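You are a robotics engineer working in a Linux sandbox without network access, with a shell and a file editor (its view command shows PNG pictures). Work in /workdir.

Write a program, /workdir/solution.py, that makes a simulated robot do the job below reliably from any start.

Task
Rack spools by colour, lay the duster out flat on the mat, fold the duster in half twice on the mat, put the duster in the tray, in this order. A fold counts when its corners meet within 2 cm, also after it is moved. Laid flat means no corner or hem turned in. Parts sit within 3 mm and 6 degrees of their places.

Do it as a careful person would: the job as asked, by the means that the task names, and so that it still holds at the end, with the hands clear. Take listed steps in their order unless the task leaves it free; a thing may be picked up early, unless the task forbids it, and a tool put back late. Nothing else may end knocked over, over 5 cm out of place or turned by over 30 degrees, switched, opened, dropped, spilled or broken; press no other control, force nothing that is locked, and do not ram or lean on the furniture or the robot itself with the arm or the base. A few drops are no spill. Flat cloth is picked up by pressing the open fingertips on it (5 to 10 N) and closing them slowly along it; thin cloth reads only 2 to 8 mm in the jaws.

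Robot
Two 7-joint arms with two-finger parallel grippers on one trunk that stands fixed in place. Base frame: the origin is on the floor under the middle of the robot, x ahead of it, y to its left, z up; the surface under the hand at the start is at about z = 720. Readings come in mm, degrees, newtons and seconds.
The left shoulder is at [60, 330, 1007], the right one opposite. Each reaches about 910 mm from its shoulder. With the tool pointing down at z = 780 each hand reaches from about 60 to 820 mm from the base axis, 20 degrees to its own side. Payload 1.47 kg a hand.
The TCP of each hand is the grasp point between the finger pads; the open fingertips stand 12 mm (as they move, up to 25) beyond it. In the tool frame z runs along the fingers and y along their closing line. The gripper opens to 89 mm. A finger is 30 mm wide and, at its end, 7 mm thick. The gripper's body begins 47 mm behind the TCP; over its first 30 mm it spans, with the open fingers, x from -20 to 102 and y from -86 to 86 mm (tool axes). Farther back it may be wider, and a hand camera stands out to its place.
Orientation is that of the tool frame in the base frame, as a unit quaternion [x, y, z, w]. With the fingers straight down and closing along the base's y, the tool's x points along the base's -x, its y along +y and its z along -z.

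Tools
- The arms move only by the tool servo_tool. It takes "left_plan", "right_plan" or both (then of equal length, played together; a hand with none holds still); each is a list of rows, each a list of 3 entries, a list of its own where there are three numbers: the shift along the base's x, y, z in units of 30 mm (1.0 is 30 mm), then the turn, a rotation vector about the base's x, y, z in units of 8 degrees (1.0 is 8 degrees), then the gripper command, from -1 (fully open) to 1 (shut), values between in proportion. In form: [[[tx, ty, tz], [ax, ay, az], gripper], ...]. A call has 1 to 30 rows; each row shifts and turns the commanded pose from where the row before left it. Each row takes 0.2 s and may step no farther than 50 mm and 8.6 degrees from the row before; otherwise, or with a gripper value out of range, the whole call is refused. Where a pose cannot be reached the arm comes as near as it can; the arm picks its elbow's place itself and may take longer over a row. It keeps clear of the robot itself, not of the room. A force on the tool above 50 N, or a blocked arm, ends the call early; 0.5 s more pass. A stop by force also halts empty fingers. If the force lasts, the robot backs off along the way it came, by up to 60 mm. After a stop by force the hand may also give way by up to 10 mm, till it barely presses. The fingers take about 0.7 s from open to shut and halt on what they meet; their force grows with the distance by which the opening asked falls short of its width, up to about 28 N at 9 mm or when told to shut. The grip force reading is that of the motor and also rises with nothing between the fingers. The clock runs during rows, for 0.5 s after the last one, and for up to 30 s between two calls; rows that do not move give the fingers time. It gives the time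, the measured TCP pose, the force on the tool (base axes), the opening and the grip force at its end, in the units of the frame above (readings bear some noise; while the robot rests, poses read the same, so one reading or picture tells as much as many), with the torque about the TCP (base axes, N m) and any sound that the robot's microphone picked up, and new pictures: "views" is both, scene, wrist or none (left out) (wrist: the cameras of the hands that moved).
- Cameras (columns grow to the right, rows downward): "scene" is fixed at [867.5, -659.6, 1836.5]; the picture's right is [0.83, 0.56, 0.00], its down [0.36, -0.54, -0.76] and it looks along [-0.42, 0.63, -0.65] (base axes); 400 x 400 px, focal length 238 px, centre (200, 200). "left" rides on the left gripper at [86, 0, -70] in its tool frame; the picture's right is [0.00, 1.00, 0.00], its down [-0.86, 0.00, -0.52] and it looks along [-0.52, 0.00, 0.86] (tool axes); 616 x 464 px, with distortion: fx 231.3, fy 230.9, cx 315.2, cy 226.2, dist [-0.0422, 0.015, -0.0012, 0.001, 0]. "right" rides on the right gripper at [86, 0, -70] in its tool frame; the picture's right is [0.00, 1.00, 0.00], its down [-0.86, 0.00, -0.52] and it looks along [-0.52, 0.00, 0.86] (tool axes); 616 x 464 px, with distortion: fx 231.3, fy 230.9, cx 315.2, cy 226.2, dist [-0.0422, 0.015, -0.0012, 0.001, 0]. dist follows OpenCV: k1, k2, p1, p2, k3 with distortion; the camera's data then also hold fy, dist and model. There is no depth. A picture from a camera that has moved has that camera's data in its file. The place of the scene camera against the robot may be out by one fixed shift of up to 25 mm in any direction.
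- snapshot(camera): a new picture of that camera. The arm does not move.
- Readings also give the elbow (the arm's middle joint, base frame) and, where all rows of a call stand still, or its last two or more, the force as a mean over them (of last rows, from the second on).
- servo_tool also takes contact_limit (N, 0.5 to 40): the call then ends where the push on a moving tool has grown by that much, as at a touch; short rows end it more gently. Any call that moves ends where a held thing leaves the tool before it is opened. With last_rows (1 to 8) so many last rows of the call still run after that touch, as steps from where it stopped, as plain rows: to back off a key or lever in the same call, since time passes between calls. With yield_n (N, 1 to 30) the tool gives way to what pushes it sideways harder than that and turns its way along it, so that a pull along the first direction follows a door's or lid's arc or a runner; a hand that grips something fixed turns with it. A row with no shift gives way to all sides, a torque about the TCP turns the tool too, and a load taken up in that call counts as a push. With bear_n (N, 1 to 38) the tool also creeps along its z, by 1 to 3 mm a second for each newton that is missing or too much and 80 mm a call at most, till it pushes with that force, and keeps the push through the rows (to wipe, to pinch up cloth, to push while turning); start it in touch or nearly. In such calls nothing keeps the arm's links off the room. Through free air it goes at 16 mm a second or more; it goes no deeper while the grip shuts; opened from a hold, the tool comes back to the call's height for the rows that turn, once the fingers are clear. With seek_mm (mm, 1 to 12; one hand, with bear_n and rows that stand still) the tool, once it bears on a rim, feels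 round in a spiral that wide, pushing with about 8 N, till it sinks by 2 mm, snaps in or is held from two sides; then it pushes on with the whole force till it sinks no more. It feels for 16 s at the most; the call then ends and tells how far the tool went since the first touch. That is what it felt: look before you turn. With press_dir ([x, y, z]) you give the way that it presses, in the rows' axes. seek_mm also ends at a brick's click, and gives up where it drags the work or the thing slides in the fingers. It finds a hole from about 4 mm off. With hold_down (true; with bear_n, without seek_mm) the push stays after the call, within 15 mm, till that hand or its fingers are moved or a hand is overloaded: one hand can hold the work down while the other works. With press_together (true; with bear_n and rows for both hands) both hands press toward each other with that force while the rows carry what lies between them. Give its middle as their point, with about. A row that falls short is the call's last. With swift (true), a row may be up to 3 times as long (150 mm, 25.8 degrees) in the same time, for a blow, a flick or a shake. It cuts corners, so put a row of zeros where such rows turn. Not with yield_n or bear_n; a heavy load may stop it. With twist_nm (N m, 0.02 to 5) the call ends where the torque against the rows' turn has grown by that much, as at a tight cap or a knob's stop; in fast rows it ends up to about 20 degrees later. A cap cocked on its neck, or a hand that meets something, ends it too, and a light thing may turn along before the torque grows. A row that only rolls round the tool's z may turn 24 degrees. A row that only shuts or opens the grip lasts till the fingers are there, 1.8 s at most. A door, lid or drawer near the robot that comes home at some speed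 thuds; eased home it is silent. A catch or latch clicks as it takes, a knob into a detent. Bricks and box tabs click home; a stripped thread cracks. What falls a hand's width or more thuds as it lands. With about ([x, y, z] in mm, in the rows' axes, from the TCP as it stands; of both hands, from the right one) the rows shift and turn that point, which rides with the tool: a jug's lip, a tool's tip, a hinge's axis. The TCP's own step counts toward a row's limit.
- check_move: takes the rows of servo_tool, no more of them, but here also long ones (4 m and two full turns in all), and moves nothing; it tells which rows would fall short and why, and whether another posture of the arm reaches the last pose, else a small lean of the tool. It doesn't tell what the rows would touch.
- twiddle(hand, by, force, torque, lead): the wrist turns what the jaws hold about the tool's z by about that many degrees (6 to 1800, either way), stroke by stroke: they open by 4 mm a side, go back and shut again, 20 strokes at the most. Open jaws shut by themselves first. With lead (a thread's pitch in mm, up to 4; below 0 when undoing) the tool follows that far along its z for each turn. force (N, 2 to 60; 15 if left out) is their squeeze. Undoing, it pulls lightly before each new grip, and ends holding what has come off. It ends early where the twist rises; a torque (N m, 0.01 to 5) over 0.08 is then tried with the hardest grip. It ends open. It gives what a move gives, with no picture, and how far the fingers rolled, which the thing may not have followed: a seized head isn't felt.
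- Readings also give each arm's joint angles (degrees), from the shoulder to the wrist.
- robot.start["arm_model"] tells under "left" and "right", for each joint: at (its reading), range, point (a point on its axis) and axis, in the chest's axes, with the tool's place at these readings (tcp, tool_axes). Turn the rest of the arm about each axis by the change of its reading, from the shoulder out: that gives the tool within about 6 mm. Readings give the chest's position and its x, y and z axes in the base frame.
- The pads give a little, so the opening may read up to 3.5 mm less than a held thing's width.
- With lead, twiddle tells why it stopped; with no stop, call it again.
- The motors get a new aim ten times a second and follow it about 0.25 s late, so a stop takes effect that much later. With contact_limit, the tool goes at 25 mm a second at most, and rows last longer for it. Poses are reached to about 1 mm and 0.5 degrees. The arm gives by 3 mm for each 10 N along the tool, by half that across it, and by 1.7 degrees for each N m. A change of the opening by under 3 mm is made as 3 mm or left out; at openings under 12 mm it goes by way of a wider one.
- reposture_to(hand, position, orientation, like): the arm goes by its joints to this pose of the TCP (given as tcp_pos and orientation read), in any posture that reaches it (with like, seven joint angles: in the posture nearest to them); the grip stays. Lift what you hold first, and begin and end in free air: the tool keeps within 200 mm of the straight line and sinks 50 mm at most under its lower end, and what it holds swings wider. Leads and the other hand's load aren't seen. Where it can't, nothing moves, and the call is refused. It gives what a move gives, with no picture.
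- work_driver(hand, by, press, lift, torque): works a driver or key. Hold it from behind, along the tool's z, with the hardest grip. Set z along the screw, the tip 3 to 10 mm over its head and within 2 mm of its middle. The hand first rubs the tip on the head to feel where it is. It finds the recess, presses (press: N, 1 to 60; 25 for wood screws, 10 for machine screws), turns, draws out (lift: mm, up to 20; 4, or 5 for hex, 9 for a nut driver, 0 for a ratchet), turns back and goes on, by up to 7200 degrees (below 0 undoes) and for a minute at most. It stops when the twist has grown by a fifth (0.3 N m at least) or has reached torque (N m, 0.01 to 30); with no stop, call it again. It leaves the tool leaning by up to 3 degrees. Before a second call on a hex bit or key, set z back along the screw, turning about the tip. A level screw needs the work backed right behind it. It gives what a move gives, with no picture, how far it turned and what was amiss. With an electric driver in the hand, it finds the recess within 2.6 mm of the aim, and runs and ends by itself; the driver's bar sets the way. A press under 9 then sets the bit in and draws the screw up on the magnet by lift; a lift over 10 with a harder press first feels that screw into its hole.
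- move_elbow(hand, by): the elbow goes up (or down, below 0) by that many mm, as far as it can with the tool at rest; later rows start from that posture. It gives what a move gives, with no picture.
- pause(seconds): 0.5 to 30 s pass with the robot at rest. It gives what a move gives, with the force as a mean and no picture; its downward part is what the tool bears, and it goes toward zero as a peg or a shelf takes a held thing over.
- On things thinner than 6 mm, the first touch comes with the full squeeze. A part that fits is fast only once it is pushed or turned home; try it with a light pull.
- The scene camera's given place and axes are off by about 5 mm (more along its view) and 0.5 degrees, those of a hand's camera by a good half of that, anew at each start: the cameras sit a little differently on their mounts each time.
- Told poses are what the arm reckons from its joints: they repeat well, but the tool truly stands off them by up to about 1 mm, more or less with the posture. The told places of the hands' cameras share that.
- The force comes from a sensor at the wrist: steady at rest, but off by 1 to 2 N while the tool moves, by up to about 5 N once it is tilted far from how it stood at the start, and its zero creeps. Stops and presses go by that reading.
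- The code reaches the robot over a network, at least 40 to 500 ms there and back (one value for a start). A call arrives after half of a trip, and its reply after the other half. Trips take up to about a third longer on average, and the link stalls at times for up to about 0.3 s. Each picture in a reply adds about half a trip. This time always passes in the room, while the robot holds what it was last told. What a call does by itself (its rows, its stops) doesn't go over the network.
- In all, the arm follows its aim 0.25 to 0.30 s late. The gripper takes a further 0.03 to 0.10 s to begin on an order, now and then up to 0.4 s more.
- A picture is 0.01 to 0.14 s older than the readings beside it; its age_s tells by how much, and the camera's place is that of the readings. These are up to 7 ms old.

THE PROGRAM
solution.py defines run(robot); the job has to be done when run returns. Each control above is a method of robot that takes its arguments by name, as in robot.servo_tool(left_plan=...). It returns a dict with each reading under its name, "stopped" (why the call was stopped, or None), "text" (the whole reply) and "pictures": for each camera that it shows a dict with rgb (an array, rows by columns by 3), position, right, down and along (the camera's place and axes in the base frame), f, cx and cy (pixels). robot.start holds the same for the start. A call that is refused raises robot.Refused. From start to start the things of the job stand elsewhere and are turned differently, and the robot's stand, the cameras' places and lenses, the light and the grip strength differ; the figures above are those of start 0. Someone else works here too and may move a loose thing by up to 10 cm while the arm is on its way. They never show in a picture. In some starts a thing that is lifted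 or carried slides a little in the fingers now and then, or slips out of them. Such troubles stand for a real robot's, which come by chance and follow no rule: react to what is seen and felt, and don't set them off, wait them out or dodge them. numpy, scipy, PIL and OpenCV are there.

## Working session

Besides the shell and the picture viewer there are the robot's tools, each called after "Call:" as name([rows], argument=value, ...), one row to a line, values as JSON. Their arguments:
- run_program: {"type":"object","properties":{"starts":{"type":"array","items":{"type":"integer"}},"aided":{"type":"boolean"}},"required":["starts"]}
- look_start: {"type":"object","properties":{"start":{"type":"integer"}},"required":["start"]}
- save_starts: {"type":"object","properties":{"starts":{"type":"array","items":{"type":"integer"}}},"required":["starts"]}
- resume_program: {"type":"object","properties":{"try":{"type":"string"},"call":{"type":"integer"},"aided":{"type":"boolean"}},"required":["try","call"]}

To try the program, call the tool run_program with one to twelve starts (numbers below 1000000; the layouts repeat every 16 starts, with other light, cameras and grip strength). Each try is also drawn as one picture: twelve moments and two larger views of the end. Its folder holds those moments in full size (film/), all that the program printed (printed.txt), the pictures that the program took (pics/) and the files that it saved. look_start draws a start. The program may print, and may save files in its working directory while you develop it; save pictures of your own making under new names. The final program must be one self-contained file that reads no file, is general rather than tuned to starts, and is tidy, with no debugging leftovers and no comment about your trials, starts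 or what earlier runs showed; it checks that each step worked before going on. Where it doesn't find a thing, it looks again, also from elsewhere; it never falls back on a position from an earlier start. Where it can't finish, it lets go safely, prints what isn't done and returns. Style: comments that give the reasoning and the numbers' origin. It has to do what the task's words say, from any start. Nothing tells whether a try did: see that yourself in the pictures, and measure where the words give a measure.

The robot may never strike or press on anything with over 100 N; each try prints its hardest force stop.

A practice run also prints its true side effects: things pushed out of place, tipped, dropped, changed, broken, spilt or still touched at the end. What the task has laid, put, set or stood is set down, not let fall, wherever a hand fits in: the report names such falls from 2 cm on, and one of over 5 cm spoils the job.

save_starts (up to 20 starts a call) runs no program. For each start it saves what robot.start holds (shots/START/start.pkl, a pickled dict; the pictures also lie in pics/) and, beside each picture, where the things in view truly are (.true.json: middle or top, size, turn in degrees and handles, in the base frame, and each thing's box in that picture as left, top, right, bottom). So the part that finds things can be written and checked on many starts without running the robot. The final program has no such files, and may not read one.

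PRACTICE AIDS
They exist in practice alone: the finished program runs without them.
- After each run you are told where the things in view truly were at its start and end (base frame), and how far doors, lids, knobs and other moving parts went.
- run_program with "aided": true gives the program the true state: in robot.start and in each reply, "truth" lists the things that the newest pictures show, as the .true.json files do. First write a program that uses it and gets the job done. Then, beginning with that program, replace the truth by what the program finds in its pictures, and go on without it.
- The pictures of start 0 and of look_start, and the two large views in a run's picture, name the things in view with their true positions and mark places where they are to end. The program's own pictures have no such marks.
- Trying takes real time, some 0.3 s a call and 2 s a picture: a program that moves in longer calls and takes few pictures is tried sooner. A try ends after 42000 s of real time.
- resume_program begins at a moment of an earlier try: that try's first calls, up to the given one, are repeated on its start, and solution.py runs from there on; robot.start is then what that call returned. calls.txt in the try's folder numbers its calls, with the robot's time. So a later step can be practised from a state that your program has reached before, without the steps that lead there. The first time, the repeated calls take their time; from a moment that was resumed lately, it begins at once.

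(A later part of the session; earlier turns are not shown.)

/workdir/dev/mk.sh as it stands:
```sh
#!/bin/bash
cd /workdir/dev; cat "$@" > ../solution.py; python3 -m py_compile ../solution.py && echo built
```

View /workdir/dev/v/a.png

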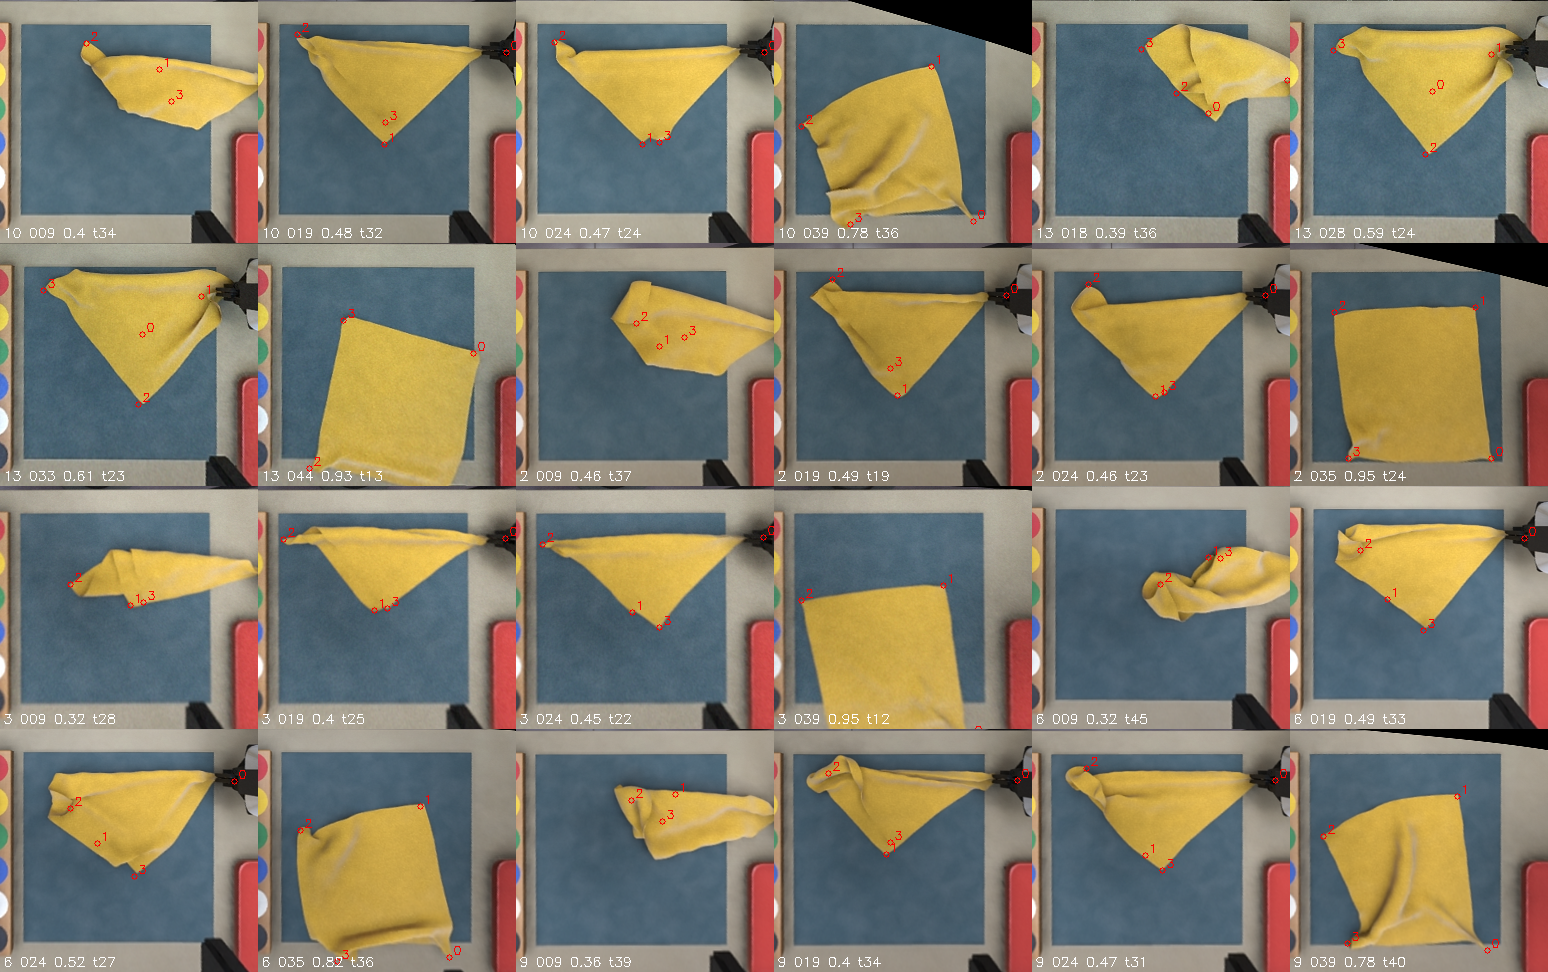

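```bash
cd /workdir; ls; cat mk.sh; wc -l src/*; cat src/a_core.py
```

```text
__pycache__
dev
mk.sh
pics
runs
shots
solution.py
src
start0
#!/bin/bash
cd /workdir/src; cat a_core.py b_see.py $(ls c_*.py d_*.py e_*.py 2>/dev/null) z_dev.py "$@" > ../solution.py; python3 -m py_compile ../solution.py && echo built
  178 src/a_core.py
  106 src/b_see.py
  171 src/c_cloth.py
   13 src/r1.py
   62 src/z_dev.py
  530 total
import numpy as np
import cv2
from scipy.optimize import least_squares
from scipy.spatial.transform import Rotation as Rot

L, R = HANDS = ("left", "right")
SIDE = {L: 1.0, R: -1.0}
OTHER = {L: R, R: L}
SHOULDER = {L: np.array([60.0, 330.0, 1007.0]), R: np.array([60.0, -330.0, 1007.0])}
DOWN = Rot.from_quat([0, 1, 0, 0])
OPEN = 89.0


class Trouble(Exception):
    """A step did not work out; the caller lets go, looks again and decides anew."""


def V(*a):
    return np.array(a, float)


def norm(v):
    return float(np.linalg.norm(v))


def unit(v):
    return np.asarray(v, float) / (norm(v) + 1e-12)


def perp(v):
    return V(-v[1], v[0])


def heading(v):
    return float(np.degrees(np.arctan2(v[1], v[0])))


def direction(deg):
    return V(np.cos(np.radians(deg)), np.sin(np.radians(deg)))


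def wrap(deg):
    return (deg + 180) % 360 - 180


def attitude(yaw, lean=(0, 0)):
    """Tool orientation. yaw: the heading the hand camera looks to. lean: the way (xy) and degrees the fingertips swing out."""
    return Rot.from_rotvec([lean[1], -lean[0], 0], degrees=True) * Rot.from_euler("z", yaw, degrees=True) * DOWN


def azimuth(h, p):
    return heading(np.asarray(p[:2]) - SHOULDER[h][:2])


def wind(h, yaw, p):
    """The yaw's value within the one turn that the last joint allows; its stop lies where the camera faces the shoulder."""
    return azimuth(h, p) + (yaw - azimuth(h, p)) % 360 - (0 if h == L else 360)


def yaw_room(h, yaw, p):
    """Degrees left between this (wound) yaw and the last joint's nearer stop."""
    rel = (yaw - azimuth(h, p)) * SIDE[h]
    return min(rel, 360 - rel) - 5


def stretch_of(h, p, lean):
    """Shoulder to wrist, mm. The wrist lies 247 mm up the tool and 76 mm toward the shoulder; 648 is the arm's full stretch."""
    z = attitude(0, lean).apply([0, 0, 1])
    w = np.asarray(p, float) - 247 * z - SHOULDER[h]
    return norm(w - 76 * unit(w - (w @ z) * z))


def lean_for(h, p, along=None, base=(0, 0), limit=628):
    """The least outward lean (only along the given line, if any) that brings p within reach."""
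    out = unit(np.asarray(p[:2], float) - SHOULDER[h][:2])
    if along is not None:
        out = along * np.sign(along @ out)
    for a in range(0, 81, 2):
        lean = base + out * a
        if stretch_of(h, p, lean) <= limit:
            break
    return lean


def tip_length(w):
    """How far the fingertips stand beyond the TCP; the linkage swings them forward as they shut."""
    return float(np.interp(w, [0, 36, 50, 70, 84, 89], [26, 25, 23.5, 19.7, 15, 12]))


def tips_at(xy, z, yaw, lean, w):
    """The aim that puts the middle of the fingertips over xy and their lowest edge at z."""
    ax = attitude(yaw, lean).as_matrix()
    tip = ax[:, 2] * tip_length(w)
    low = abs(ax[2, 0]) * 15 + abs(ax[2, 1]) * (w / 2 + 7)
    return dict(p=V(xy[0] - tip[0], xy[1] - tip[1], z + low - tip[2]), yaw=yaw, lean=V(*lean), w=w)


class Arms:
    """Moves the hands through lists of aims, and keeps the newest readings and pictures."""

    def __init__(self, robot):
        self.robot = robot
        self.last = robot.pause(seconds=0.5)
        self.pictures = dict(robot.start["pictures"])
        self.asked = {h: 0.0 if self.gap(h) < 12 else self.gap(h) for h in HANDS}

    def pos(self, h):
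        return V(*self.last[h + "_tcp_pos"])

    def rot(self, h):
        return Rot.from_quat(self.last[h + "_orientation"])

    def gap(self, h):
        return self.last[h + "_grip_width"]

    def force(self, h):
        return V(*self.last[h + "_ft_force"])

    def tips(self, h):
        return self.pos(h) + self.rot(h).apply([0, 0, tip_length(self.gap(h))])

    def yaw_lean(self, h):
        z = self.rot(h).apply([0, 0, 1])
        lean = unit(z[:2]) * np.degrees(np.arccos(np.clip(-z[2], -1, 1)))
        yaw = heading((attitude(0, lean) * DOWN.inv()).inv().apply(self.rot(h).apply([-1, 0, 0])))
        by_joint = azimuth(h, self.pos(h)) + (180 + self.last[h + "_joint angles"][6]) * SIDE[h]
        return by_joint + wrap(yaw - by_joint), lean

    def call(self, name, **kw):
        reply = getattr(self.robot, name)(**kw)
        self.pictures.update(reply.get("pictures") or {})
        if name not in ("snapshot", "check_move"):
            self.last = reply
        return reply

    def rows(self, legs, step, turn):
        """A leg maps hands to aims: p (place), z (height), d (shift), yaw, lean, w (opening); "rows" and "step" slow it."""
        hands = [h for h in HANDS if any(h in leg for leg in legs)]
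        now = {h: np.r_[self.pos(h), self.yaw_lean(h)[0], self.yaw_lean(h)[1], self.asked[h]] for h in hands}
        rows = {h: [] for h in hands}
        for leg in legs:
            goal, n = {}, leg.get("rows", 1)
            for h in hands:
                g, aim = now[h].copy(), leg.get(h, {})
                g[:3] = aim.get("p", g[:3]) + aim.get("d", 0)
                g[2], g[3], g[4:6], g[6] = aim.get("z", g[2]), aim.get("yaw", g[3]), aim.get("lean", g[4:6]), aim.get("w", g[6])
                e = g - now[h]
                n = max(n, int(np.ceil(norm(e[:3]) / leg.get("step", step))), int(np.ceil((abs(e[3]) + norm(e[4:6])) / turn)))
                goal[h] = g
            for h in hands:
                path = np.linspace(now[h], goal[h], n + 1)
                for a, b in zip(path, path[1:]):
                    spin = (attitude(b[3], b[4:6]) * attitude(a[3], a[4:6]).inv()).as_rotvec(degrees=True)
                    rows[h].append([((b - a)[:3] / 30).tolist(), (spin / 8).tolist(), float(np.clip(1 - 2 * b[6] / OPEN, -1, 1))])
            now = goal
        return rows

    def move(self, *legs, step=40.0, turn=8.0, views="none", may_stop=False, **options):
        """Plays the legs. A stop or a pose out of reach raises Trouble, unless a stop is what the move is for."""
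        rows = self.rows(legs, step, turn)
        total = len(next(iter(rows.values())))
        for i in range(0, total, 30):
            plan = {h + "_plan": rows[h][i:i + 30] for h in rows}
            reply = self.call("servo_tool", views=views if i + 30 >= total else "none", **plan, **options)
            short = "out of reach" in reply["text"]
            for h in rows:
                self.asked[h] = (1 - plan[h + "_plan"][-1][2]) * OPEN / 2
                if (short or reply["stopped"]) and abs(self.asked[h] - self.gap(h)) > 8 and self.asked[h] > 0:
                    self.asked[h] = self.gap(h) if self.gap(h) > 12 else 0.0
            if short or (reply["stopped"] and not may_stop):
                raise Trouble(reply["stopped"] or "out of reach")
            if reply["stopped"]:
                break
        return reply

    def travel(self, *legs, **options):
        """A quick move through free air; the still row at its end stops it from cutting the corner."""
        return self.move(*legs, {h: {} for h in HANDS if any(h in leg for leg in legs)}, step=100, turn=22, swift=True, **options)
```

```bash
cd /workdir; cat src/b_see.py src/c_cloth.py src/z_dev.py src/r1.py 2>/dev/null; cat r1.py 2>/dev/null
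```

```text
class View:
    """One picture with its camera: maps between pixels and the base frame."""

    def __init__(self, pic):
        self.rgb = np.asarray(pic["rgb"])
        self.eye = V(*pic["position"])
        self.axes = np.array([pic["right"], pic["down"], pic["along"]], float)
        self.K = np.array([[pic["f"], 0, pic["cx"] - 0.5], [0, pic.get("fy", pic["f"]), pic["cy"] - 0.5], [0, 0, 1.0]])
        self.dist = np.array(pic.get("dist", np.zeros(5)), float)

    def pixels(self, pts):
        q = (np.asarray(pts, float) - self.eye) @ self.axes.T
        depth = np.maximum(q[..., 2], 1e-6)
        x, y = q[..., 0] / depth, q[..., 1] / depth
        outside = x * x + y * y > 4.0
        x, y = np.where(outside, 3.0, x), np.where(outside, 3.0, y)
        r2 = x * x + y * y
        k1, k2, p1, p2, k3 = self.dist
        k = 1 + r2 * (k1 + r2 * (k2 + r2 * k3))
        u = x * k + 2 * p1 * x * y + p2 * (r2 + 2 * x * x)
        v = y * k + p1 * (r2 + 2 * y * y) + 2 * p2 * x * y
        return np.stack([self.K[0, 0] * u + self.K[0, 2], self.K[1, 1] * v + self.K[1, 2]], -1)

    def rays(self, px):
        n = cv2.undistortPointsIter(np.asarray(px, float).reshape(-1, 1, 2), self.K, self.dist, None, None, (3, 20, 1e-9)).reshape(-1, 2)
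        return np.c_[n, np.ones(len(n))] @ self.axes

    def on_plane(self, px, z):
        d = self.rays(px)
        return self.eye + d * ((z - self.eye[2]) / d[:, 2])[:, None]

    def clear(self):
        """Pixels that the hand's own open fingers and body leave free."""
        v, u = np.indices(self.rgb.shape[:2])
        du, dv = abs(u - self.K[0, 2]), v - self.K[1, 2]
        return ((dv < 28) | ((du < 66) & (dv < 170))).astype(np.uint8) * 255


class Plan:
    """A grid on a level z, rows along x and columns along y, onto which pictures are redrawn as seen from straight above."""

    def __init__(self, centre, half, z, scale=1.0):
        half = np.broadcast_to(half, 2)
        self.z, self.scale = z, scale
        self.origin = np.asarray(centre[:2], float) - half
        self.xy = np.stack(np.meshgrid(*[self.origin[i] + scale * np.arange(int(2 * half[i] / scale) + 1) for i in (0, 1)], indexing="ij"), -1)

    def draw(self, view):
        """The picture on this grid, and where it shows anything."""
        px = view.pixels(np.dstack([self.xy, np.full(self.xy.shape[:2], self.z)])).astype(np.float32)
        return cv2.remap(view.rgb, px, None, cv2.INTER_CUBIC), cv2.remap(view.clear(), px, None, cv2.INTER_LINEAR) == 255

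    def mm(self, col_row):
        return self.origin + self.scale * np.asarray(col_row, float)[..., ::-1]

    def cell(self, xy):
        return ((np.asarray(xy, float)[..., :2] - self.origin) / self.scale)[..., ::-1]


def yellowness(rgb):
    c = rgb.astype(np.float32) + 4
    return (c[..., 0] + c[..., 1] - 2 * c[..., 2]) / c.sum(-1)


def largest(mask):
    n, label, stats, _ = cv2.connectedComponentsWithStats(mask.astype(np.uint8))
    return label == 1 + np.argmax(stats[1:, 4]) if n > 1 else mask


class Outline:
    """The duster's shape on the table, from one or two pictures."""

    def __init__(self, views, mat, z=724.5):
        self.plan = plan = Plan(mat[:2] + V(0, 140), (300, 335), z)
        votes, seen = 0, 0
        for view in views:
            rgb, clear = plan.draw(view)
            soft = cv2.GaussianBlur(rgb, (0, 0), 1.0)
            votes = votes + (clear & (yellowness(soft) > 0.28) & (soft[..., 1] > 0.62 * soft[..., 0]))
            seen = seen + clear.astype(int)
        mask = cv2.morphologyEx(((votes == seen) & (seen > 0)).astype(np.uint8), cv2.MORPH_OPEN, np.ones((3, 3)))
        rims = cv2.findContours(mask, cv2.RETR_EXTERNAL, cv2.CHAIN_APPROX_NONE)[0]
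        if not rims or max(map(cv2.contourArea, rims)) < 3000:
            raise Trouble("the duster is not in view")
        rim = max(rims, key=cv2.contourArea)
        self.mask = cv2.drawContours(np.zeros_like(mask), [rim], -1, 1, -1)
        self.area = float(self.mask.sum())
        self.centre = plan.xy[self.mask > 0].mean(0)
        self.depth = cv2.distanceTransform(self.mask, cv2.DIST_L2, 5)
        self.rim = plan.mm(rim[:, 0])
        self.polygon = plan.mm(cv2.approxPolyDP(rim, 6.0, True)[:, 0])
        if cv2.contourArea(self.polygon.astype(np.float32), True) < 0:
            self.polygon = self.polygon[::-1]

    def inside(self, xy):
        """How far a point lies within the outline, 0 if outside."""
        c, r = np.round(self.plan.cell(xy)).astype(int)
        return float(self.depth[r, c]) if 0 <= r < self.depth.shape[0] and 0 <= c < self.depth.shape[1] else 0.0

    def wedge(self, tip, radius=40):
        """The way into the cloth from a point of the rim, and the angle that the cloth fills there."""
        pts = self.plan.xy[self.mask > 0]
        near = pts[np.linalg.norm(pts - tip, axis=1) < radius]
        return unit(near.mean(0) - tip), len(near) / (np.pi * radius ** 2) * 360


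MAT_Z = 723.0
SIDE_MM = 290.0


class Duster:
    def __init__(self, arms, mat):
        self.arms, self.mat = arms, V(*mat[:2])

    def held(self, h):
        return self.arms.gap(h) > 1.5

    def rise(self):
        low = {h: dict(z=835) for h in HANDS if self.arms.pos(h)[2] < 825}
        if low:
            self.arms.move(low)

    def watch_pose(self, h):
        p = V(*(self.mat + V(-45, 130 * SIDE[h])), 1070)
        return dict(p=p, yaw=azimuth(h, p) + SIDE[h] * max(25, abs(azimuth(h, p))), lean=lean_for(h, p), w=OPEN)

    def survey(self, tag=""):
        self.rise()
        self.arms.travel({h: self.watch_pose(h) for h in HANDS}, views="wrist")
        o = Outline([View(self.arms.pictures[h]) for h in HANDS], self.mat)
        say_cloth("LOOK " + tag, o)  # dev
        return o

    def pinch(self, spots, w, z=MAT_Z + 1, tries=3):
        """spots: hand -> (xy, yaw, way to move on after a miss)."""
        arms = self.arms
        spots = dict(spots)
        for k in range(tries):
            def aim(h, height):
                xy, yaw, onward = spots[h]
                xy = xy + onward * k
                return tips_at(xy, height, yaw, lean_for(h, V(*xy, 750), along=direction(yaw), limit=634), w)
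            if k == 0:
                arms.travel({h: aim(h, z + 90) for h in spots})
            else:
                arms.move({h: dict(d=V(0, 0, 15)) for h in spots}, {h: dict(w=w) for h in spots}, may_stop=True)
            arms.move({h: aim(h, z + 25) for h in spots}, {h: aim(h, z + 1) for h in spots} | {"step": 8})
            arms.move({h: {} for h in spots} | {"rows": 3}, bear_n=7)
            arms.move({h: {} for h in spots}, {h: dict(w=18) for h in spots} | {"rows": 3}, {h: dict(w=0) for h in spots}, bear_n=7)
            say(f"pinch w{w}", spots)  # dev
            spots = {h: s for h, s in spots.items() if not self.held(h)}
            if not spots:
                return
            w = min(w + 5, 84)
        raise Trouble("the fingers found no cloth")

    def carry(self, *legs, **options):
        hands = [h for h in HANDS if any(h in leg for leg in legs) and self.held(h)]
        self.arms.move(*legs, **options)
        if any(self.arms.gap(h) < 0.8 for h in hands):
            raise Trouble("the duster slipped")

    def hold_at(self, h, xy, height, yaw):
        """The aim for shut fingertips at this height over the mat, leaning only as far as the reach needs."""
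        lean = lean_for(h, V(*xy, MAT_Z + height + 26))
        return dict(tips_at(xy, MAT_Z + height, yaw, lean, 0))

    def let_go(self, hands=HANDS, away=(0, 0)):
        self.arms.move({h: dict(w=40) for h in hands}, {h: {} for h in hands}, {h: dict(d=V(*away, 40)) for h in hands} | {"step": 15},
                       {h: dict(d=V(0, 0, 50)) for h in hands}, may_stop=True)

    @staticmethod
    def arc(length):
        """(run, height) points that lay a hanging length down so that its end trails and nothing piles up."""
        return [(length * (np.sin(a) + 0.06 * a), 5 + length * np.cos(a) * (1 - 0.25 * np.sin(2 * a))) for a in np.radians(np.arange(0, 91, 15))]

    def tauten(self, most, back):
        """Draws the hands apart until the cloth pulls, then gives some slack again."""
        arms = self.arms
        u = unit((arms.tips(L) - arms.tips(R)) * [1, 1, 0])
        self.carry({h: dict(d=u * SIDE[h] * most / 2) for h in HANDS} | {"step": 2.5}, contact_limit=2.5, may_stop=True)
        say("taut", HANDS)  # dev
        self.carry({h: dict(d=-u * SIDE[h] * back / 2) for h in HANDS})
        return norm((arms.tips(L) - arms.tips(R))[:2])

    def glance(self, h, tag=""):
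        """The outline as one hand sees it while the other keeps hold."""
        if self.arms.pos(h)[2] < 825:
            self.arms.move({h: dict(z=835)})
        p = V(*(self.mat + V(-70, 70 * SIDE[h])), 1030)
        self.arms.travel({h: dict(p=p, yaw=0, lean=lean_for(h, p), w=OPEN)}, views="wrist")
        o = Outline([View(self.arms.pictures[h])], self.mat)
        say_cloth(tag, o)  # dev
        return o

    def drag(self, strokes, force=3.0):
        """strokes: hand -> (from, to, yaw). Shut fingertips press lightly and take the top layer along; they slip once it is taut."""
        def aim(h, end, height):
            a, b, yaw = strokes[h]
            far = max((a, b), key=lambda q: norm(q - SHOULDER[h][:2]))
            return tips_at((a, b)[end], MAT_Z + height, yaw, lean_for(h, V(*far, 750), limit=632), 0)
        self.arms.travel({h: aim(h, 0, 90) for h in strokes})
        self.arms.move({h: aim(h, 0, 25) for h in strokes}, {h: aim(h, 0, 2) for h in strokes} | {"step": 8})
        self.arms.move({h: {} for h in strokes} | {"rows": 3}, {h: dict(d=V(*(s[1] - s[0]), 0)) for h, s in strokes.items()} | {"step": 12}, bear_n=force)
        say("drag", strokes)  # dev
        self.arms.move({h: dict(d=V(0, 0, 90)) for h in strokes})

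    def trail(self, tip, inward, z):
        """Hangs the duster from the left hand by one tip and trails it over the mat; gives the far tip, which then is a corner."""
        arms, mat = self.arms, self.mat
        arms.travel({R: dict(p=V(mat[0] - 120, min(mat[1] - 400, -250), 1000), yaw=-90, lean=(0, 0), w=OPEN)})
        spot = tip + inward * 21
        yaw = max((wind(L, heading(inward * s), spot) for s in (1, -1)), key=lambda y: yaw_room(L, y, spot) + (y > 180) * 40)
        self.pinch({L: (spot, yaw, inward * 6)}, 40, z=z)
        start = mat + V(-70, -100)
        lay_yaw = 270 if yaw > 150 else 90
        self.carry({L: dict(z=800), "step": 20}, {L: self.hold_at(L, spot * 0.6 + mat * 0.4, 300, yaw)},
                   {L: self.hold_at(L, start + V(0, 40), 420, lay_yaw)})
        self.carry(*[{L: self.hold_at(L, start + V(0, run), height, lay_yaw)} for run, height in self.arc(350)], step=30)
        o = self.glance(R, "trail")
        tip = o.rim[np.argmax(np.linalg.norm(o.rim - arms.tips(L)[:2], axis=1))]
        say(f"tip {tip.round()} angle {o.wedge(tip)[1]:.0f} length {norm(tip - arms.tips(L)[:2]):.0f}")  # dev
        return tip, o.wedge(tip)[0], lay_yaw

    def open_up(self, tip, inward):
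        arms, mat = self.arms, self.mat
        for k in range(3):
            tip, inward, left_yaw = self.trail(tip, inward, 721 if k == 0 else 724)
            if norm(tip - arms.tips(L)[:2]) > 275:
                break
            self.let_go([L])
        else:
            raise Trouble("the duster stays bunched")
        spot = tip + inward * 22
        self.pinch({R: (spot, wind(R, heading(-inward), spot), inward * 8)}, 56)
        span = norm((arms.tips(L) - arms.tips(R))[:2]) - 15
        yaw = {L: left_yaw, R: -90}
        def both(x, height):
            return {h: self.hold_at(h, mat + V(x, 35 + SIDE[h] * span / 2), height, yaw[h]) for h in HANDS}
        self.carry({h: dict(d=V(0, -SIDE[h] * 7, 40)) for h in HANDS} | {"step": 20}, both(0, 240), step=30)
        span = self.tauten(max(400 - span, 20), 25)
        self.carry(*[both(80 - run, height) for run, height in self.arc(195)], step=30)
        self.let_go([R])

        o = self.glance(R, "triangle")
        apex = o.rim[np.argmax(o.rim[:, 0])]
        inward = o.wedge(apex, 70)[0]
        self.drag({R: (apex + inward * 95, apex + inward * 25, 0)})
        o = self.glance(R, "drawn")
        apex = o.rim[np.argmax(o.rim @ -inward)]
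        inward = o.wedge(apex)[0]
        spot = apex + inward * 24
        yaw[R] = heading(-inward)
        self.pinch({R: (spot, yaw[R], inward * 6)}, 44)
        edge = (arms.tips(L) - arms.tips(R))[:2]
        middle = (arms.tips(L) + arms.tips(R))[:2] / 2
        span, turn = norm(edge) - 10, 90 - heading(edge)
        def both(xy, height, part, pitch):
            across = direction(90 - turn * (1 - part))
            aims = {}
            for h in HANDS:
                at = xy + across * SIDE[h] * span / 2
                lean = lean_for(h, V(*at, MAT_Z + height + 26), base=-perp(across) * pitch)
                aims[h] = tips_at(at, MAT_Z + height, yaw[h] + (180 * SIDE[h] * 0 + turn) * part, lean, 0)
            return aims
        start = mat + V(-130, 15)
        start[0] = max(start[0], 440)
        self.carry(both(middle, 60, 0, 5) | {"step": 20}, both((middle + start) / 2, 200, 0.5, PITCH * 0.6), both(start + V(40, 0), 310, 1, PITCH), step=30)
        span = self.tauten(max(290 - span, 20), 12)
        arms.call("snapshot", camera="scene"); say_cloth("hanging")  # dev
        self.carry(*[both(start + V(run, 0), height, 1, PITCH * height / 270) for run, height in self.arc(265)], step=30)
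        self.let_go()


PITCH = 60


# ---- development hooks
import json, time
_T0 = time.time()
_state = dict(n=0, truth=None, arms=None)


def log(*a):
    with open("log.txt", "a") as f:
        print(*a, file=f)


def _save(name, p, truth):
    open("p" + name + ".png", "wb").write(cv2.imencode(".png", np.asarray(p["rgb"])[:, :, ::-1])[1].tobytes())
    d = {k: (v.tolist() if hasattr(v, "tolist") else v) for k, v in p.items() if k != "rgb"}
    d["truth"] = truth
    d["tag"] = _state.get("tag", "")
    json.dump(d, open("p" + name + ".json", "w"))


_call = Arms.call


def _traced(self, name, **kw):
    r = _call(self, name, **kw)
    _state["n"] += 1
    _state["arms"] = self
    if r.get("pictures"):
        _state["truth"] = r.get("truth")
        for c, p in r["pictures"].items():
            _save(f"{_state['n'] + 1:03d}_{c}", p, r.get("truth"))
    if name not in ("snapshot", "check_move"):
        extra = [l for l in r["text"].split("\n") if not l.startswith(("left_", "right_", "chest", "t:", "left joints", "right joints"))]
        if extra and extra[0] != "taken":
            log("   !", _state["n"] + 1, " ".join(extra)[:200])
    return r


Arms.call = _traced


def truth(name, src=None):
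    return [x for x in (src or _state["truth"] or []) if x["name"] == name]


def say(tag, hands=()):
    a = _state["arms"]
    s = f"[{_state['n'] + 1} t={a.last['t']:.0f}] {tag}"
    for h in hands:
        y, l = a.yaw_lean(h)
        s += f" | {h[0]} {np.round(a.pos(h)).astype(int).tolist()} y{y:.0f} l{l[0]:.0f},{l[1]:.0f} F{a.last[h + '_ft_force']} g{a.gap(h)}"
    log(s)


def say_cloth(tag, o=None):
    d = truth("duster")
    s = f"{tag}" + (f" area {o.area / 1000:.1f}" if o is not None else "")
    if d:
        d = d[0]
        s += f" open {d['lies_open']} top {d['top_z']:.0f} " + str([[int(v) for v in c] for c in d["own_corners"]]).replace(" ", "")
    say(s)


def run(robot):
    arms = Arms(robot)
    _state["arms"] = arms
    d = truth("duster", robot.start["truth"])[0]
    mat = V(*truth("mat", robot.start["truth"])[0]["top"])
    cloth = Duster(arms, mat)
    try:
        cloth.open_up(V(*d["own_corners"][0][:2]), -direction(55))
        o = cloth.survey("open")
    except Trouble as e:
        say("TROUBLE " + str(e), HANDS)
```

```bash
cd /workdir; cat dev/top.py dev/off.py dev/crop.py; ls runs/039_start2 runs/039_start2/* | head -60; cat runs/039_start2/log.txt 2>/dev/null || find runs/039_start2 -name log.txt
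```

```text
exec(open('/workdir/dev/off.py').read())
# top.py cols scale files : top views around the mat
cols,sc=int(sys.argv[1]),float(sys.argv[2])
T=[]
for f in sys.argv[3:]:
    v=load(f); d=tr(v,'duster'); m=mat_of(os.path.dirname(f))
    pl=Plan(m+V(0,25),(230,245),724,sc); im=pl.draw(v)[0]
    s=os.path.dirname(f).split('start')[-1]+' '+os.path.basename(f)[1:4]
    if d:
        d=d[0]
        for i,c in enumerate(d['own_corners']): mark(im,pl,v.on_plane(v.pixels(c),724)[0],txt=f'{i}')
        s+=f" {d['lies_open']} t{d['top_z']-723:.0f}"
    cv2.putText(im,s,(3,im.shape[0]-6),0,.45,(255,255,255),1)
    T.append(im)
show(T,cols)
import json,pickle,glob,os,sys
for f in ['a_core.py','b_see.py']+sorted(os.path.basename(x) for x in glob.glob('/workdir/src/[cde]_*.py')): exec(open('/workdir/src/'+f).read())
def say(*a,**k): pass
def say_cloth(*a,**k): pass
def load(path):
    path=path[:-4] if path.endswith('.png') else path
    d=json.load(open(path+'.json')); d['rgb']=cv2.imread(path+'.png')[:,:,::-1].copy()
    v=View(d); v.truth=d.get('truth'); v.d=d; return v
def tr(v,name): return [t for t in (v.truth or []) if t['name']==name]
MATS=[(600,25),(550,-25),(650,-75),(500,-25),(500,25),(600,75),(550,225),(500,25),(600,25),(600,-25),(600,-125),(550,25),(600,-25),(550,75),(600,-75),(500,-25)]
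def mat_of(run): return V(*MATS[int(run.rstrip('/').split('start')[-1].split('/')[0])%16])
def show(tiles,cols,name='a'):
    H=max(t.shape[0] for t in tiles); W=max(t.shape[1] for t in tiles); T=[]
    for t in tiles:
        if t.ndim==2: t=np.dstack([t]*3)
        c=np.zeros((H,W,3),np.uint8); c[:t.shape[0],:t.shape[1]]=t; T.append(c)
    while len(T)%cols: T.append(np.zeros((H,W,3),np.uint8))
    cv2.imwrite(f'/workdir/dev/v/{name}.png',np.vstack([np.hstack(T[i:i+cols]) for i in range(0,len(T),cols)])[:,:,::-1])
def mark(im,pl,p,col=(255,0,0),txt=None,r=3):
    c=tuple(int(round(x)) for x in pl.cell(p)); cv2.circle(im,c,r,col,1)
    if txt is not None: cv2.putText(im,str(txt),(c[0]+4,c[1]-3),0,.4,col,1)
import sys,cv2,numpy as np,os
# crop.py cols x0 y0 x1 y1 scale files   (wrist pictures are turned upright)
cols=int(sys.argv[1]); x0,y0,x1,y1=map(int,sys.argv[2:6]); k=float(sys.argv[6]); T=[]
for f in sys.argv[7:]:
    im=cv2.resize(cv2.imread(f)[y0:y1,x0:x1],None,fx=k,fy=k,interpolation=cv2.INTER_CUBIC)
    if 'scene' not in f: im=im[::-1,::-1].copy()
    cv2.putText(im,os.path.basename(f)[:4],(3,14),0,.45,(0,0,255),1); T.append(im)
while len(T)%cols: T.append(T[0]*0)
cv2.imwrite('/workdir/dev/v/a.png',np.vstack([np.hstack(T[i:i+cols]) for i in range(0,len(T),cols)]))
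runs/039_start2/calls.txt
runs/039_start2/film.png
runs/039_start2/log.txt
runs/039_start2/p009_right.json
runs/039_start2/p009_right.png
runs/039_start2/p019_right.json
runs/039_start2/p019_right.png
runs/039_start2/p024_right.json
runs/039_start2/p024_right.png
runs/039_start2/p032_scene.json
runs/039_start2/p032_scene.png
runs/039_start2/p035_left.json
runs/039_start2/p035_left.png
runs/039_start2/p035_right.json
runs/039_start2/p035_right.png
runs/039_start2/printed.txt
runs/039_start2/solution.py

runs/039_start2:
calls.txt
film
film.png
log.txt
p009_right.json
p009_right.png
p019_right.json
p019_right.png
p024_right.json
p024_right.png
p032_scene.json
p032_scene.png
p035_left.json
p035_left.png
p035_right.json
p035_right.png
pics
printed.txt
solution.py

runs/039_start2/film:
00_0s.png
01_8s.png
02_28s.png
03_34s.png
04_45s.png
05_57s.png
06_63s.png
07_75s.png
08_84s.png
09_90s.png
10_98s.png
11_102s.png

runs/039_start2/pics:
000_left.json
000_left.png
000_right.json
000_right.png
000_scene.json
000_scene.png
[6 t=18] pinch w40 | l [538, 376, 746] y235 l-0,0 F[-0.2, -0.8, 6.8] g1.9
[9 t=31] trail area 34.4 open 0.46 top 760 [[580,215,742],[616,-24,724],[569,-69,735],[599,24,723]]
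[9 t=31] tip [ 560. -112.] angle 120 length 322
[13 t=45] pinch w56 | r [561, -89, 749] y-90 l-0,0 F[-1.3, -0.1, 7.2] g3.5
   ! 15 stopped in row 15 (left hand): the force on the tool changed by as much as was asked; the commanded pose now lies on the row's line, as far along as the tool got
[15 t=52] taut | l [651, 132, 989] y270 l0,-0 F[-0.6, -2.2, 0.0] g1.9 | r [649, -213, 986] y-90 l0,-0 F[0.1, 2.0, 0.0] g2.9
[19 t=61] triangle area 36.5 open 0.49 top 742 [[517,134,739],[709,-61,724],[488,-184,733],[654,-76,731]]
[22 t=67] drag | r [682, -55, 748] y-0 l-0,1 F[-5.3, 3.6, 4.7] g0.0
[24 t=70] drawn area 35.3 open 0.46 top 746 [[517,135,740],[710,-62,724],[497,-186,746],[700,-46,729]]
[28 t=84] pinch w44 | r [689, -55, 749] y6 l0,0 F[-1.4, 1.0, 7.9] g1.9
   ! 30 stopped in row 7 (left hand): the force on the tool changed by as much as was asked; the commanded pose now lies on the row's line, as far along as the tool got
[30 t=90] taut | l [537, 68, 1059] y226 l60,0 F[2.0, -3.9, -0.3] g1.9 | r [535, -191, 1054] y-39 l59,-0 F[0.6, 0.4, 0.1] g1.9
[32 t=91] hanging open 0.15 top 1060 [[557,74,1060],[566,52,774],[547,-211,797],[574,-185,1040]]
[35 t=102] LOOK open area 75.9 open 0.95 top 747 [[823,82,732],[542,51,734],[552,-211,724],[825,-185,728]]
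```

```bash
cd /workdir; cat dev/e22.py; cat shots/0/pics/*left.true.json | head -c 5000
```

```text
def fold1(b):
    L, R = HANDS
    c = corners(b, "start", "left")[:, :2]
    u = unit(c[0] - c[1] + c[3] - c[2]); v = V(-u[1], u[0])
    yaw = {L: heading(-v), R: heading(v)}
    nip(b, {L: ((c[0] + c[1]) / 2 - v * 14, yaw[L], (0, 0)), R: ((c[2] + c[3]) / 2 + v * 14, yaw[R], (0, 0))})
    p0 = {h: b.pos(h) for h in HANDS}
    def at(dx, z):
        return {h: dict(p=p0[h] + V(*(u * dx), z)) for h in HANDS}
    b.move([at(0, 120), at(40, 135)], step=20); b.say("top")
    b.move([at(40 - 125 * np.sin(a) - 25 * a, 8 + 125 * np.cos(a)) for a in np.radians(np.arange(15, 91, 15))], step=20); b.say("down")
    return u, v


def page(b, u, v, tilt, radius, far):
    L, R = HANDS
    C = b.pos(L)[:2] - v * radius
    yaw = b.att(L)[0]
    def at(phi):
        a, t = np.radians(phi), np.radians(tilt)
        out = v * np.cos(a) + u * np.sin(a) * np.cos(t)
        return {L: dict(p=V(*(C + radius * out), 757 + radius * np.sin(a) * np.sin(t)), yaw=yaw - phi)}
    for part in ((15, 30, 45, 60), (75, 90, 105, 120), (135, 150), (165, 180)):
        b.move([at(p) for p in part], step=20, turn=6); b.say(f"phi {part[-1]}", [L])
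        corners(b, "turn", R)


def run(robot):
    b = Bot(robot)
    L, R = HANDS
    mat = V(600, 25, 723)
    u, v = fold1(b)
    b.move([{R: dict(w=30)}, {R: {}}, {R: dict(d=V(*(-u * 35), 0))}, {R: dict(d=V(0, 0, 80))}], step=15)
    fast(b, {R: dict(p=V(600, -260, 880), yaw=-265, lean=(0, 10), w=89)})
    corners(b, "fold1", R)
    page(b, u, v, 25, 124, 0)
    b.move([{L: dict(w=30)}, {L: {}}, {L: dict(d=V(*(-u * 35), 0))}, {L: dict(d=V(0, 0, 80))}], step=15)
    look(b, mat, "fold2")
{"time_s": 0.0, "things": [{"name": "spool", "centre": [555.0, -374.0, 746.0], "size": [45.0, 45.0, 52.0], "yaw": -101.0, "tilt": 0, "foot_top_z": [720.0, 772.0], "box": [-6, 207, 44, 245]}, {"name": "spool", "centre": [434.0, -334.0, 746.0], "size": [45.0, 45.0, 52.0], "yaw": -98.0, "tilt": 0, "foot_top_z": [720.0, 772.0], "box": [-8, 136, 29, 172]}, {"name": "spool", "centre": [573.0, -455.0, 746.0], "size": [45.0, 45.0, 52.0], "yaw": 7.0, "tilt": 0, "foot_top_z": [720.0, 772.0]}, {"name": "spool", "centre": [548.0, -297.0, 746.0], "size": [45.0, 45.0, 52.0], "yaw": 128.0, "tilt": 0, "foot_top_z": [720.0, 772.0], "box": [29, 204, 88, 242]}, {"name": "spool", "centre": [487.0, -427.0, 746.0], "size": [45.0, 45.0, 52.0], "yaw": 179.0, "tilt": 0, "foot_top_z": [720.0, 772.0]}, {"name": "spool", "centre": [679.0, -333.0, 746.0], "size": [45.0, 45.0, 52.0], "yaw": 95.0, "tilt": 0, "foot_top_z": [720.0, 772.0], "box": [56, 261, 103, 296]}, {"name": "duster", "centre": [516.0, 349.0, 737.0], "corners": [[466.0, 445.0, 730.0], [454.0, 248.0, 721.0], [522.0, 251.0, 737.0], [547.0, 467.0, 721.0]], "top_z": 771.0, "own_corners": [[547.0, 467.0, 721.0], [516.0, 372.0, 720.0], [438.0, 277.0, 721.0], [550.0, 338.0, 721.0]], "lies_open": 0.26, "box": [376, 153, 504, 239]}, {"name": "mat", "top":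 [600.0, 25.0, 723.0], "size": [360.0, 360.0], "yaw": -90.0}, {"name": "duster tray", "top": [730.0, 350.0, 724.0], "size": [211.0, 211.0], "yaw": -90.0}, {"name": "spool rack", "centre": [605.0, -205.0, 749.0], "size": [64.0, 375.0, 58.0], "yaw": -90.0, "tilt": 0, "foot_top_z": [720.0, 778.0], "box": [58, 141, 178, 319]}]}
```

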